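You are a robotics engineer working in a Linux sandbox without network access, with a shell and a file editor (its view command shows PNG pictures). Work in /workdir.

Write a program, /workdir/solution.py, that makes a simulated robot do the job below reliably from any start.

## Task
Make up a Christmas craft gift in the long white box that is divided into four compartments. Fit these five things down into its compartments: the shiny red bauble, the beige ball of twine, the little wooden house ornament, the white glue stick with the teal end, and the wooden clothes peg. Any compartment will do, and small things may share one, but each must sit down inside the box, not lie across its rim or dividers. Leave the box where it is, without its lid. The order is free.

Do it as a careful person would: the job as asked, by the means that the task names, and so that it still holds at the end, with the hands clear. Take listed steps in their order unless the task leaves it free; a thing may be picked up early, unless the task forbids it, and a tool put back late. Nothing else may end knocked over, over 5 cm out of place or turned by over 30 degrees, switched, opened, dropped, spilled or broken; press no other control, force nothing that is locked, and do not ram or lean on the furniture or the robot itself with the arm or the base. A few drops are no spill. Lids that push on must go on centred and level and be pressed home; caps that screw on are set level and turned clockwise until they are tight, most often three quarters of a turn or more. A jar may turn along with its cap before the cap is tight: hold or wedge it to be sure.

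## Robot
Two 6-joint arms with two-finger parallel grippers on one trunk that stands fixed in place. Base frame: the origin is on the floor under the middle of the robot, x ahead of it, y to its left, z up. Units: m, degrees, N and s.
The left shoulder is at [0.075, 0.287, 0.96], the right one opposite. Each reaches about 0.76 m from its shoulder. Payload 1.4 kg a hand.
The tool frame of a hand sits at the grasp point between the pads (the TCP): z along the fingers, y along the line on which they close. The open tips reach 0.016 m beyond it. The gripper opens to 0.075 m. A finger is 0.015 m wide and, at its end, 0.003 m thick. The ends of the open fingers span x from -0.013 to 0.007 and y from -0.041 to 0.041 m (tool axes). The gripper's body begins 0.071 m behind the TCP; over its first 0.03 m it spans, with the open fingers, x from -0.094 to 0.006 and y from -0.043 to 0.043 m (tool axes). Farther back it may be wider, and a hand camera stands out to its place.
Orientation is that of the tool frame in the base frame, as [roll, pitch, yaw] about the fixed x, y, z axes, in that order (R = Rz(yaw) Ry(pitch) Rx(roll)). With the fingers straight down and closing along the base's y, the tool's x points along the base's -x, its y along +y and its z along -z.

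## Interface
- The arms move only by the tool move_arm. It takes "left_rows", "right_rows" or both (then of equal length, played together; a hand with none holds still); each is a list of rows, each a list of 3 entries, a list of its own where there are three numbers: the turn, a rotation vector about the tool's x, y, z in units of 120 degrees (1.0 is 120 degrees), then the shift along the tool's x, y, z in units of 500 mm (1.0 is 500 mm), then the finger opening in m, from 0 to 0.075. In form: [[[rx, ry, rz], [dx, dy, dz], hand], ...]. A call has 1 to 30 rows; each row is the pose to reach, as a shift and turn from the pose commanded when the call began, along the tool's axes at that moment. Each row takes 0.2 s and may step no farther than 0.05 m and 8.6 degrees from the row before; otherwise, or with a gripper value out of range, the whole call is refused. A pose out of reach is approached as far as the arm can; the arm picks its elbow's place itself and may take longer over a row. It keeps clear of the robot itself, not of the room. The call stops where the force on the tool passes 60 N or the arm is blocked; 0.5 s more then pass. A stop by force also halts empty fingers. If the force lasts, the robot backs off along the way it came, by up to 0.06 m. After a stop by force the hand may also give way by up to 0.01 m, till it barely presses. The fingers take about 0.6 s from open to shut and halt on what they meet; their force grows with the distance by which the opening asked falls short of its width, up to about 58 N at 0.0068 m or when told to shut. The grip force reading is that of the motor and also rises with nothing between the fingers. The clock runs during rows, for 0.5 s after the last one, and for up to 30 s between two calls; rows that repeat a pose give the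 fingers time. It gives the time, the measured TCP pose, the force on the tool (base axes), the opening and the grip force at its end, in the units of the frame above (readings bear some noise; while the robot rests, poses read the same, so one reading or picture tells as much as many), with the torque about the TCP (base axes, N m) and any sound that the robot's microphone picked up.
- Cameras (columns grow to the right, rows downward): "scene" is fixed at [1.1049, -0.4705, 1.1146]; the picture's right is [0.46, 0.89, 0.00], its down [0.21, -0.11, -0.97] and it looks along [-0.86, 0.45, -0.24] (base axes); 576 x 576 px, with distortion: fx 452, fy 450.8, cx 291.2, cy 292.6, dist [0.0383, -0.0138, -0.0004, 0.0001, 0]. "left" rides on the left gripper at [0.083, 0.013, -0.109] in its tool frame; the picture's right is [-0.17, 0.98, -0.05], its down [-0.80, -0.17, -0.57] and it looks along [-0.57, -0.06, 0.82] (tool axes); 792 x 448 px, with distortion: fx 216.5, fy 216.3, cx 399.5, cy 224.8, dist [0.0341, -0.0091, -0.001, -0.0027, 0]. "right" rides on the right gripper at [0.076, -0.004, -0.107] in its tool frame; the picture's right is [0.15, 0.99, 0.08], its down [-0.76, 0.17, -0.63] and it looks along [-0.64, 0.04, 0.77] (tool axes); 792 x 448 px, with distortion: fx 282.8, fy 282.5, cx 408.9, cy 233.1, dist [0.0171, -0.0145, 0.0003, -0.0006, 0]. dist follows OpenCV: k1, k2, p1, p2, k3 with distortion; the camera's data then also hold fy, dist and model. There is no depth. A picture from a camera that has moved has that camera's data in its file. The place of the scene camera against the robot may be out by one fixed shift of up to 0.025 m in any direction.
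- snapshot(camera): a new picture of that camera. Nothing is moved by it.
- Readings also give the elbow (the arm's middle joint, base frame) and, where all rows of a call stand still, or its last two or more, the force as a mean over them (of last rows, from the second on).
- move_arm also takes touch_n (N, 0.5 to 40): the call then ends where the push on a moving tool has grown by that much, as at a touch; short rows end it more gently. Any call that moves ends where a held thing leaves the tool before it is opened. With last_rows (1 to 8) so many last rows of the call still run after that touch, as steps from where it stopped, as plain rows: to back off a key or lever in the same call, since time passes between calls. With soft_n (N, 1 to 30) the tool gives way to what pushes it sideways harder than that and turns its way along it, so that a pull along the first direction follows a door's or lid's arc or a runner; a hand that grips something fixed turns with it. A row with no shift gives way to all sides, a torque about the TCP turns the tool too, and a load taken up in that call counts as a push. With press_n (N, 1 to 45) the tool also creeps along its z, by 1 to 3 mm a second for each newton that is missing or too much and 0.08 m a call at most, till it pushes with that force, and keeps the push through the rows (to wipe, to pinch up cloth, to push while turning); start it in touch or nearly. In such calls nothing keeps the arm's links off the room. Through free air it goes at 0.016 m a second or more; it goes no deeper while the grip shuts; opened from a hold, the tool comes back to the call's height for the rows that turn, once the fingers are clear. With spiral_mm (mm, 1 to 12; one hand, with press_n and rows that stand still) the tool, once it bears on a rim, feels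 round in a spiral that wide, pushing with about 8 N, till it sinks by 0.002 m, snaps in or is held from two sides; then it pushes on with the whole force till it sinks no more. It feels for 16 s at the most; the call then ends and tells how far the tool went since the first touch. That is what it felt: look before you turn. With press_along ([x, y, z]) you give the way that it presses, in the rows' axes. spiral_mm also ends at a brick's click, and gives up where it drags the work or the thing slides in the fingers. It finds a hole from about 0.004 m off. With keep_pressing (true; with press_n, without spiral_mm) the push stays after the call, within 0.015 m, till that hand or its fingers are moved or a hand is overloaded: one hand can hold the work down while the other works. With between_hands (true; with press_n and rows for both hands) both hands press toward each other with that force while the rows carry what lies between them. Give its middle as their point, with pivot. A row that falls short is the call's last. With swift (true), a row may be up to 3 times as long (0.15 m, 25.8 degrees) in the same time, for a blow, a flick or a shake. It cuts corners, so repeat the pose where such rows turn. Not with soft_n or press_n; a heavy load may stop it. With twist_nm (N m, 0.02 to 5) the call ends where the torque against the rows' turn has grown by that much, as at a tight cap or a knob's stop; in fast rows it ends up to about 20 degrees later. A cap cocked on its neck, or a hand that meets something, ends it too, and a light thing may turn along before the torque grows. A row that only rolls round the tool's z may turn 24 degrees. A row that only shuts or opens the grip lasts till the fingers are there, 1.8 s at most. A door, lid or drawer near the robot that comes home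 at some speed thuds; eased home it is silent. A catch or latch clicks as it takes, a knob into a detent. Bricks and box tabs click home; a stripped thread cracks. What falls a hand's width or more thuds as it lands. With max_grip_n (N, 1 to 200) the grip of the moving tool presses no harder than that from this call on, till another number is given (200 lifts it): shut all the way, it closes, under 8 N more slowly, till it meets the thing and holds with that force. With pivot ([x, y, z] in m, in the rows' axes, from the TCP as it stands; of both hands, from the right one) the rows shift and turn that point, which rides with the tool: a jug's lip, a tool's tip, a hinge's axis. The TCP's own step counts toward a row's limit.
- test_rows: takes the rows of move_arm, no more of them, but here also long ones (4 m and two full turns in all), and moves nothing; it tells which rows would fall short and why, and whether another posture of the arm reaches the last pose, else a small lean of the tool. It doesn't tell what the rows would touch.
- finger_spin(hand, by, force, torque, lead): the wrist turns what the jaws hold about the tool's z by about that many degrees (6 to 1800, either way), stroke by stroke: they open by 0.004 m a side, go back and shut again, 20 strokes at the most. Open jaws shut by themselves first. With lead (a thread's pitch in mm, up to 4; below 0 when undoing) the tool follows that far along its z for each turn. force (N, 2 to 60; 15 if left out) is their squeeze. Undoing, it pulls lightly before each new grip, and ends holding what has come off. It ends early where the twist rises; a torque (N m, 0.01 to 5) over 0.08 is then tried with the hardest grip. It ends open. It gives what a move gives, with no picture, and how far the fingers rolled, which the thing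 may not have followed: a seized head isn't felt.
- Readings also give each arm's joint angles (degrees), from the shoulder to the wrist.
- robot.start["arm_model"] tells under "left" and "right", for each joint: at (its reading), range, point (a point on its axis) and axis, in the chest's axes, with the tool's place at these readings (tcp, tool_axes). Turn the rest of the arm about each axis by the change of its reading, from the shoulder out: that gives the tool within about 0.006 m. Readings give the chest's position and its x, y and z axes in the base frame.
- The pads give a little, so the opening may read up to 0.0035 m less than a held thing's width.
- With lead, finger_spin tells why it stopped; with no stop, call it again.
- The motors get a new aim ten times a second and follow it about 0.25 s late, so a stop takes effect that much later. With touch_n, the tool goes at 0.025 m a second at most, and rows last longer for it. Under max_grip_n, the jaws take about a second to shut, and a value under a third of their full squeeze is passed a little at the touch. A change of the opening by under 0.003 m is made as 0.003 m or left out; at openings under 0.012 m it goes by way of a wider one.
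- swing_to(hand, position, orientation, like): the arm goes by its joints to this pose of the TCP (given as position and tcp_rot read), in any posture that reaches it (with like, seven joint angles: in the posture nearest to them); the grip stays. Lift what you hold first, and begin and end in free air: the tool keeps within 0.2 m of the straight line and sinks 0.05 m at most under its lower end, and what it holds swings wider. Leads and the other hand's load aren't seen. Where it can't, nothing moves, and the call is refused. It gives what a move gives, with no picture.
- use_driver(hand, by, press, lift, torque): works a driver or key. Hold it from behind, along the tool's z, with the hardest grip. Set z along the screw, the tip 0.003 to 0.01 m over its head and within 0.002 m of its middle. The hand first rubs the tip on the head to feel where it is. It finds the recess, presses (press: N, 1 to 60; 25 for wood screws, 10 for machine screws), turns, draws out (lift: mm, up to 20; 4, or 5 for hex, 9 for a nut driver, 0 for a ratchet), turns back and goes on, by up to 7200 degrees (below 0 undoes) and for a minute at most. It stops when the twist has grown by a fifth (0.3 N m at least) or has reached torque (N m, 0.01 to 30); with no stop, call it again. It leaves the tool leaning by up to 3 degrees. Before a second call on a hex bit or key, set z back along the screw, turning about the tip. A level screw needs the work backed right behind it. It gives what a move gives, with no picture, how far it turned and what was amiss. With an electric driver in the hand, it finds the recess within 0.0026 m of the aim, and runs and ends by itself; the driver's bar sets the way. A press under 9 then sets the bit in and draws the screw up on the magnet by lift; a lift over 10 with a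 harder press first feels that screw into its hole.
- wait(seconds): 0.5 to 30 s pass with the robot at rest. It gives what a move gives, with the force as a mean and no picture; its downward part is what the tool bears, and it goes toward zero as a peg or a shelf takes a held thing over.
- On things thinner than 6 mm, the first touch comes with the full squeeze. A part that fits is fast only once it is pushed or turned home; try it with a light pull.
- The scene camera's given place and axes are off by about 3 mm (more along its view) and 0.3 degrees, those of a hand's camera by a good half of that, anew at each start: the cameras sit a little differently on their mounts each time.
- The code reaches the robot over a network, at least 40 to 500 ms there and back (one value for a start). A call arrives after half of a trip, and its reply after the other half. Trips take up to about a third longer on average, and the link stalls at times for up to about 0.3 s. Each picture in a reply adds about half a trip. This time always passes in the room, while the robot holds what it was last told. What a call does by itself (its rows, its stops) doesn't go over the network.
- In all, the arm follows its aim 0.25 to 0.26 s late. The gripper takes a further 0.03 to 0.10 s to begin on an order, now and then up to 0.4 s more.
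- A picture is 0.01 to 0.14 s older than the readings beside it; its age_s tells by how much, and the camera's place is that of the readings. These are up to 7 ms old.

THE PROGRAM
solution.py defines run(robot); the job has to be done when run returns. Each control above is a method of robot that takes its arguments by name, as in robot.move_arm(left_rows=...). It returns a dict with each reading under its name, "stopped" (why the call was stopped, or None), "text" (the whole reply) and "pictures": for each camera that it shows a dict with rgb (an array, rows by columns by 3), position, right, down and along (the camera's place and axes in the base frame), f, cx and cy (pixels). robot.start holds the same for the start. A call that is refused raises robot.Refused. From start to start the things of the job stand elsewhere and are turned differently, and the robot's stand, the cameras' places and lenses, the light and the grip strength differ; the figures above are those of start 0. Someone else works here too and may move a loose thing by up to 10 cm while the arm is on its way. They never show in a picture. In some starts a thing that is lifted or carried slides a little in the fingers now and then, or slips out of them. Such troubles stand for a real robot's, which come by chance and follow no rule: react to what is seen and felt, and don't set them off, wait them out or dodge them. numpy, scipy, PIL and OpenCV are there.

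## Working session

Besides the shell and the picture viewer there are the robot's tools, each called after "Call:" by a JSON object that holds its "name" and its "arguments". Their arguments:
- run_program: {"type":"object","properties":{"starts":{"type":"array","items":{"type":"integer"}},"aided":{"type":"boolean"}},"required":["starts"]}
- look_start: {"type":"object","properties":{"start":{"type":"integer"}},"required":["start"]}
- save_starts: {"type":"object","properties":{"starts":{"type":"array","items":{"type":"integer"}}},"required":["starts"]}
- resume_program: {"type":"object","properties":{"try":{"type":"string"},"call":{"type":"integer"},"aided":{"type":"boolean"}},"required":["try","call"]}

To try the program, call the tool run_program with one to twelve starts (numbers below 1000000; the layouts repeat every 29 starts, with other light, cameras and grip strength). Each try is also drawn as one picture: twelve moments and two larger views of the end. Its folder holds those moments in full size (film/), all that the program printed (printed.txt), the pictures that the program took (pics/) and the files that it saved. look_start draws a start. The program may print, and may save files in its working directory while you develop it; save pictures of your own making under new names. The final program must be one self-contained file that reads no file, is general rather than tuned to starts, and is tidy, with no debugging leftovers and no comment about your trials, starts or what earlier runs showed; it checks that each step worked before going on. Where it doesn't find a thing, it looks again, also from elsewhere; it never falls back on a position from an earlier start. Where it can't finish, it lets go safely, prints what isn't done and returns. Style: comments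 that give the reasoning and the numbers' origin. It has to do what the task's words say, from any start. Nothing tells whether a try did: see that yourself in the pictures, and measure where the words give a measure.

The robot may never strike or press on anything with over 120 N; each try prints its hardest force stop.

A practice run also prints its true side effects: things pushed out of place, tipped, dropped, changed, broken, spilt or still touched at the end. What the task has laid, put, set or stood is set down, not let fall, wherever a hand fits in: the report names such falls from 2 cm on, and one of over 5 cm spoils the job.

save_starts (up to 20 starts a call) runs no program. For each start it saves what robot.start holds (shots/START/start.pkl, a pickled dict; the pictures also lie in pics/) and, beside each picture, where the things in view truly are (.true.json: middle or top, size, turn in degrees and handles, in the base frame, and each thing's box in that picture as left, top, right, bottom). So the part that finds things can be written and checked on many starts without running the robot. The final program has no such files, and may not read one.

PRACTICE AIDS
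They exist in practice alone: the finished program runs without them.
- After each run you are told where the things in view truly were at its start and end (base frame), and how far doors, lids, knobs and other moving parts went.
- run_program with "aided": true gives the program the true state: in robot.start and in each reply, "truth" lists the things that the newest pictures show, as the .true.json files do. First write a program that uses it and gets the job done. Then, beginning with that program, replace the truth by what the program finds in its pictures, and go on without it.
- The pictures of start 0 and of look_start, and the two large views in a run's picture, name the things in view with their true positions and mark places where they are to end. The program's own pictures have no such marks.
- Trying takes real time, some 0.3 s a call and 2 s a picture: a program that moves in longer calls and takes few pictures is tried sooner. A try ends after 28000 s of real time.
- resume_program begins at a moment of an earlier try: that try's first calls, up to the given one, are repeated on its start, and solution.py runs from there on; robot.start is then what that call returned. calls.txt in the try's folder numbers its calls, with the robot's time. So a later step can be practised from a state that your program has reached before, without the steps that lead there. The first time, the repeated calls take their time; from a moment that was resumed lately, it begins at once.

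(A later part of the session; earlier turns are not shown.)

View /tmp/m.png

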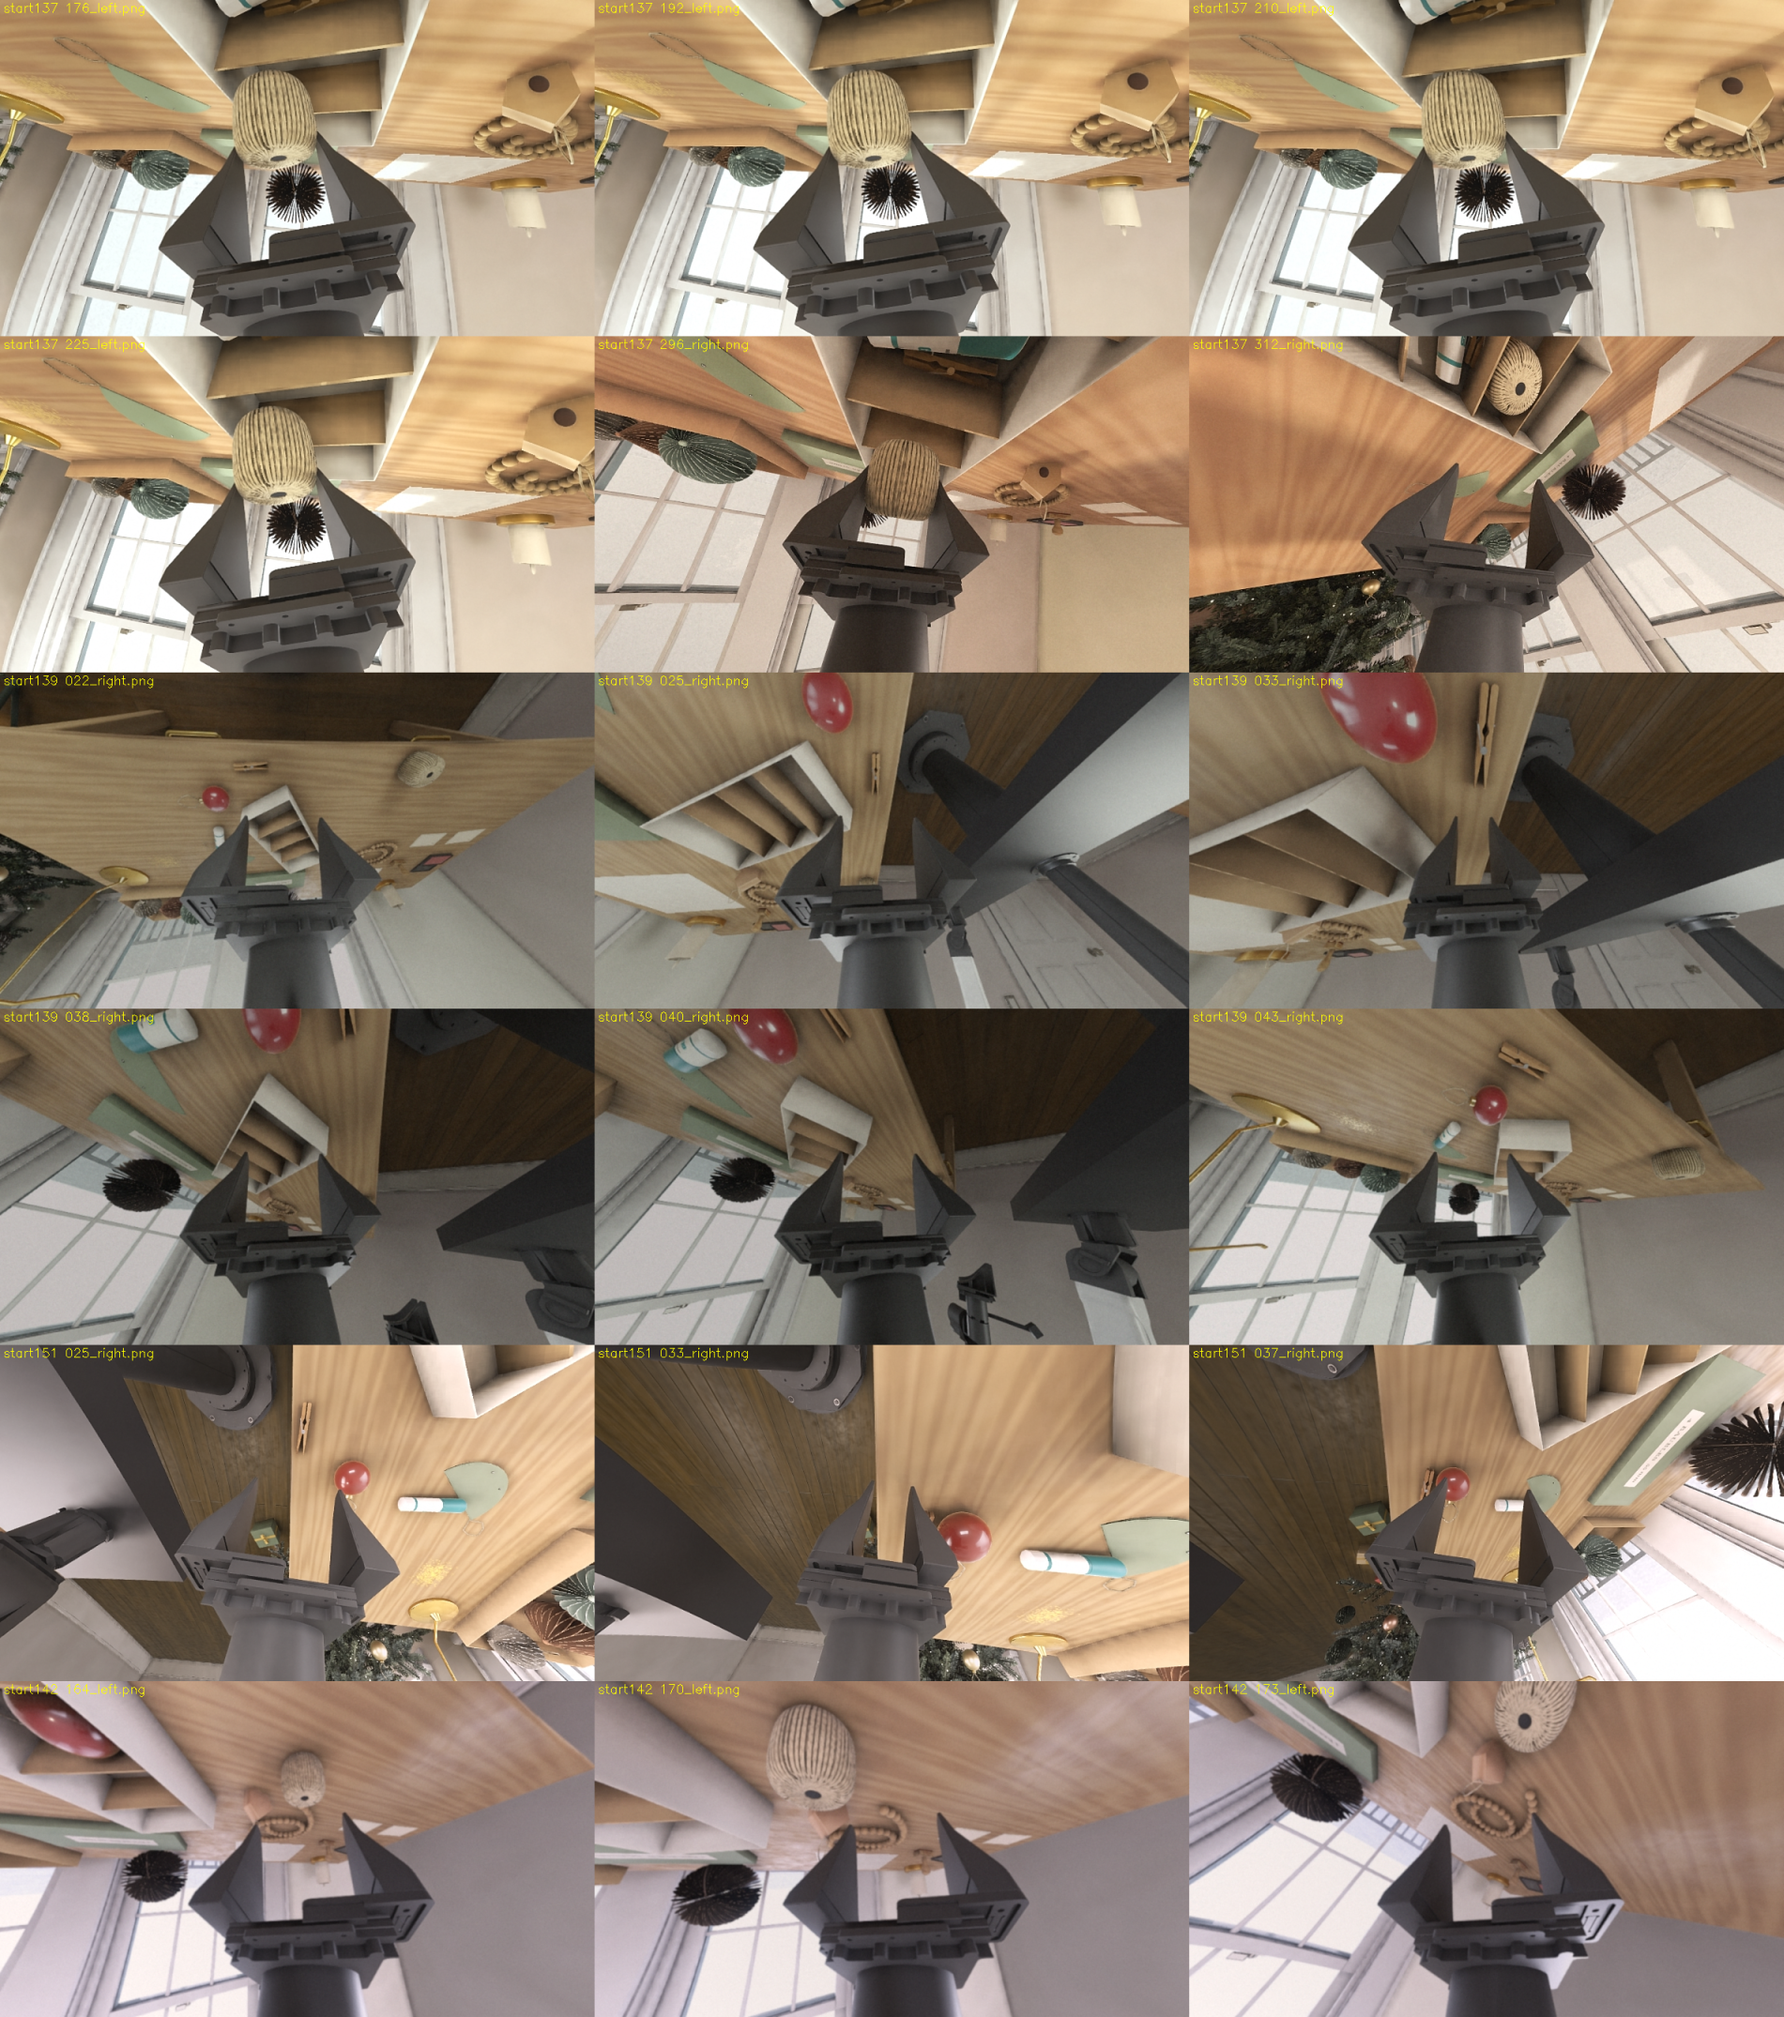

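```bash
cd /workdir; cat parts/*.py | cmp - solution.py && echo "plain build"; ls -l --time-style=full-iso solution.py runs/029_start135/printed.txt; grep -n -E "^(import|from) " solution.py; grep -c -E "open\(|pickle|imwrite|truth|_log" solution.py; tail -16 solution.py
```

```text
plain build
-rw-r--r-- 1 agent agent    47 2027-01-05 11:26:49.811461252 +0000 runs/029_start135/printed.txt
-rw-r--r-- 1 agent agent 99551 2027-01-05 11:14:34.820281636 +0000 solution.py
15:from collections import Counter, namedtuple
16:from contextlib import suppress
17:from copy import copy
19:import cv2
20:import numpy as np
21:from scipy.spatial import ConvexHull
22:from scipy.spatial.transform import Rotation
0


def run(robot):
    job = Job(robot)
    for _ in range(3):
        try:
            job.do()
            break
        except (Setback, ValueError, IndexError) as trouble:  # the last two: a degenerate sight
            print(f"Starting afresh: {trouble}.")
        finally:
            job.stand_back()
    for thing in job.undone():
        print(f"Not done: the {thing.name} is not in the box.")
    if not job.undone():
        print("All five things sit in the box's compartments.")
```

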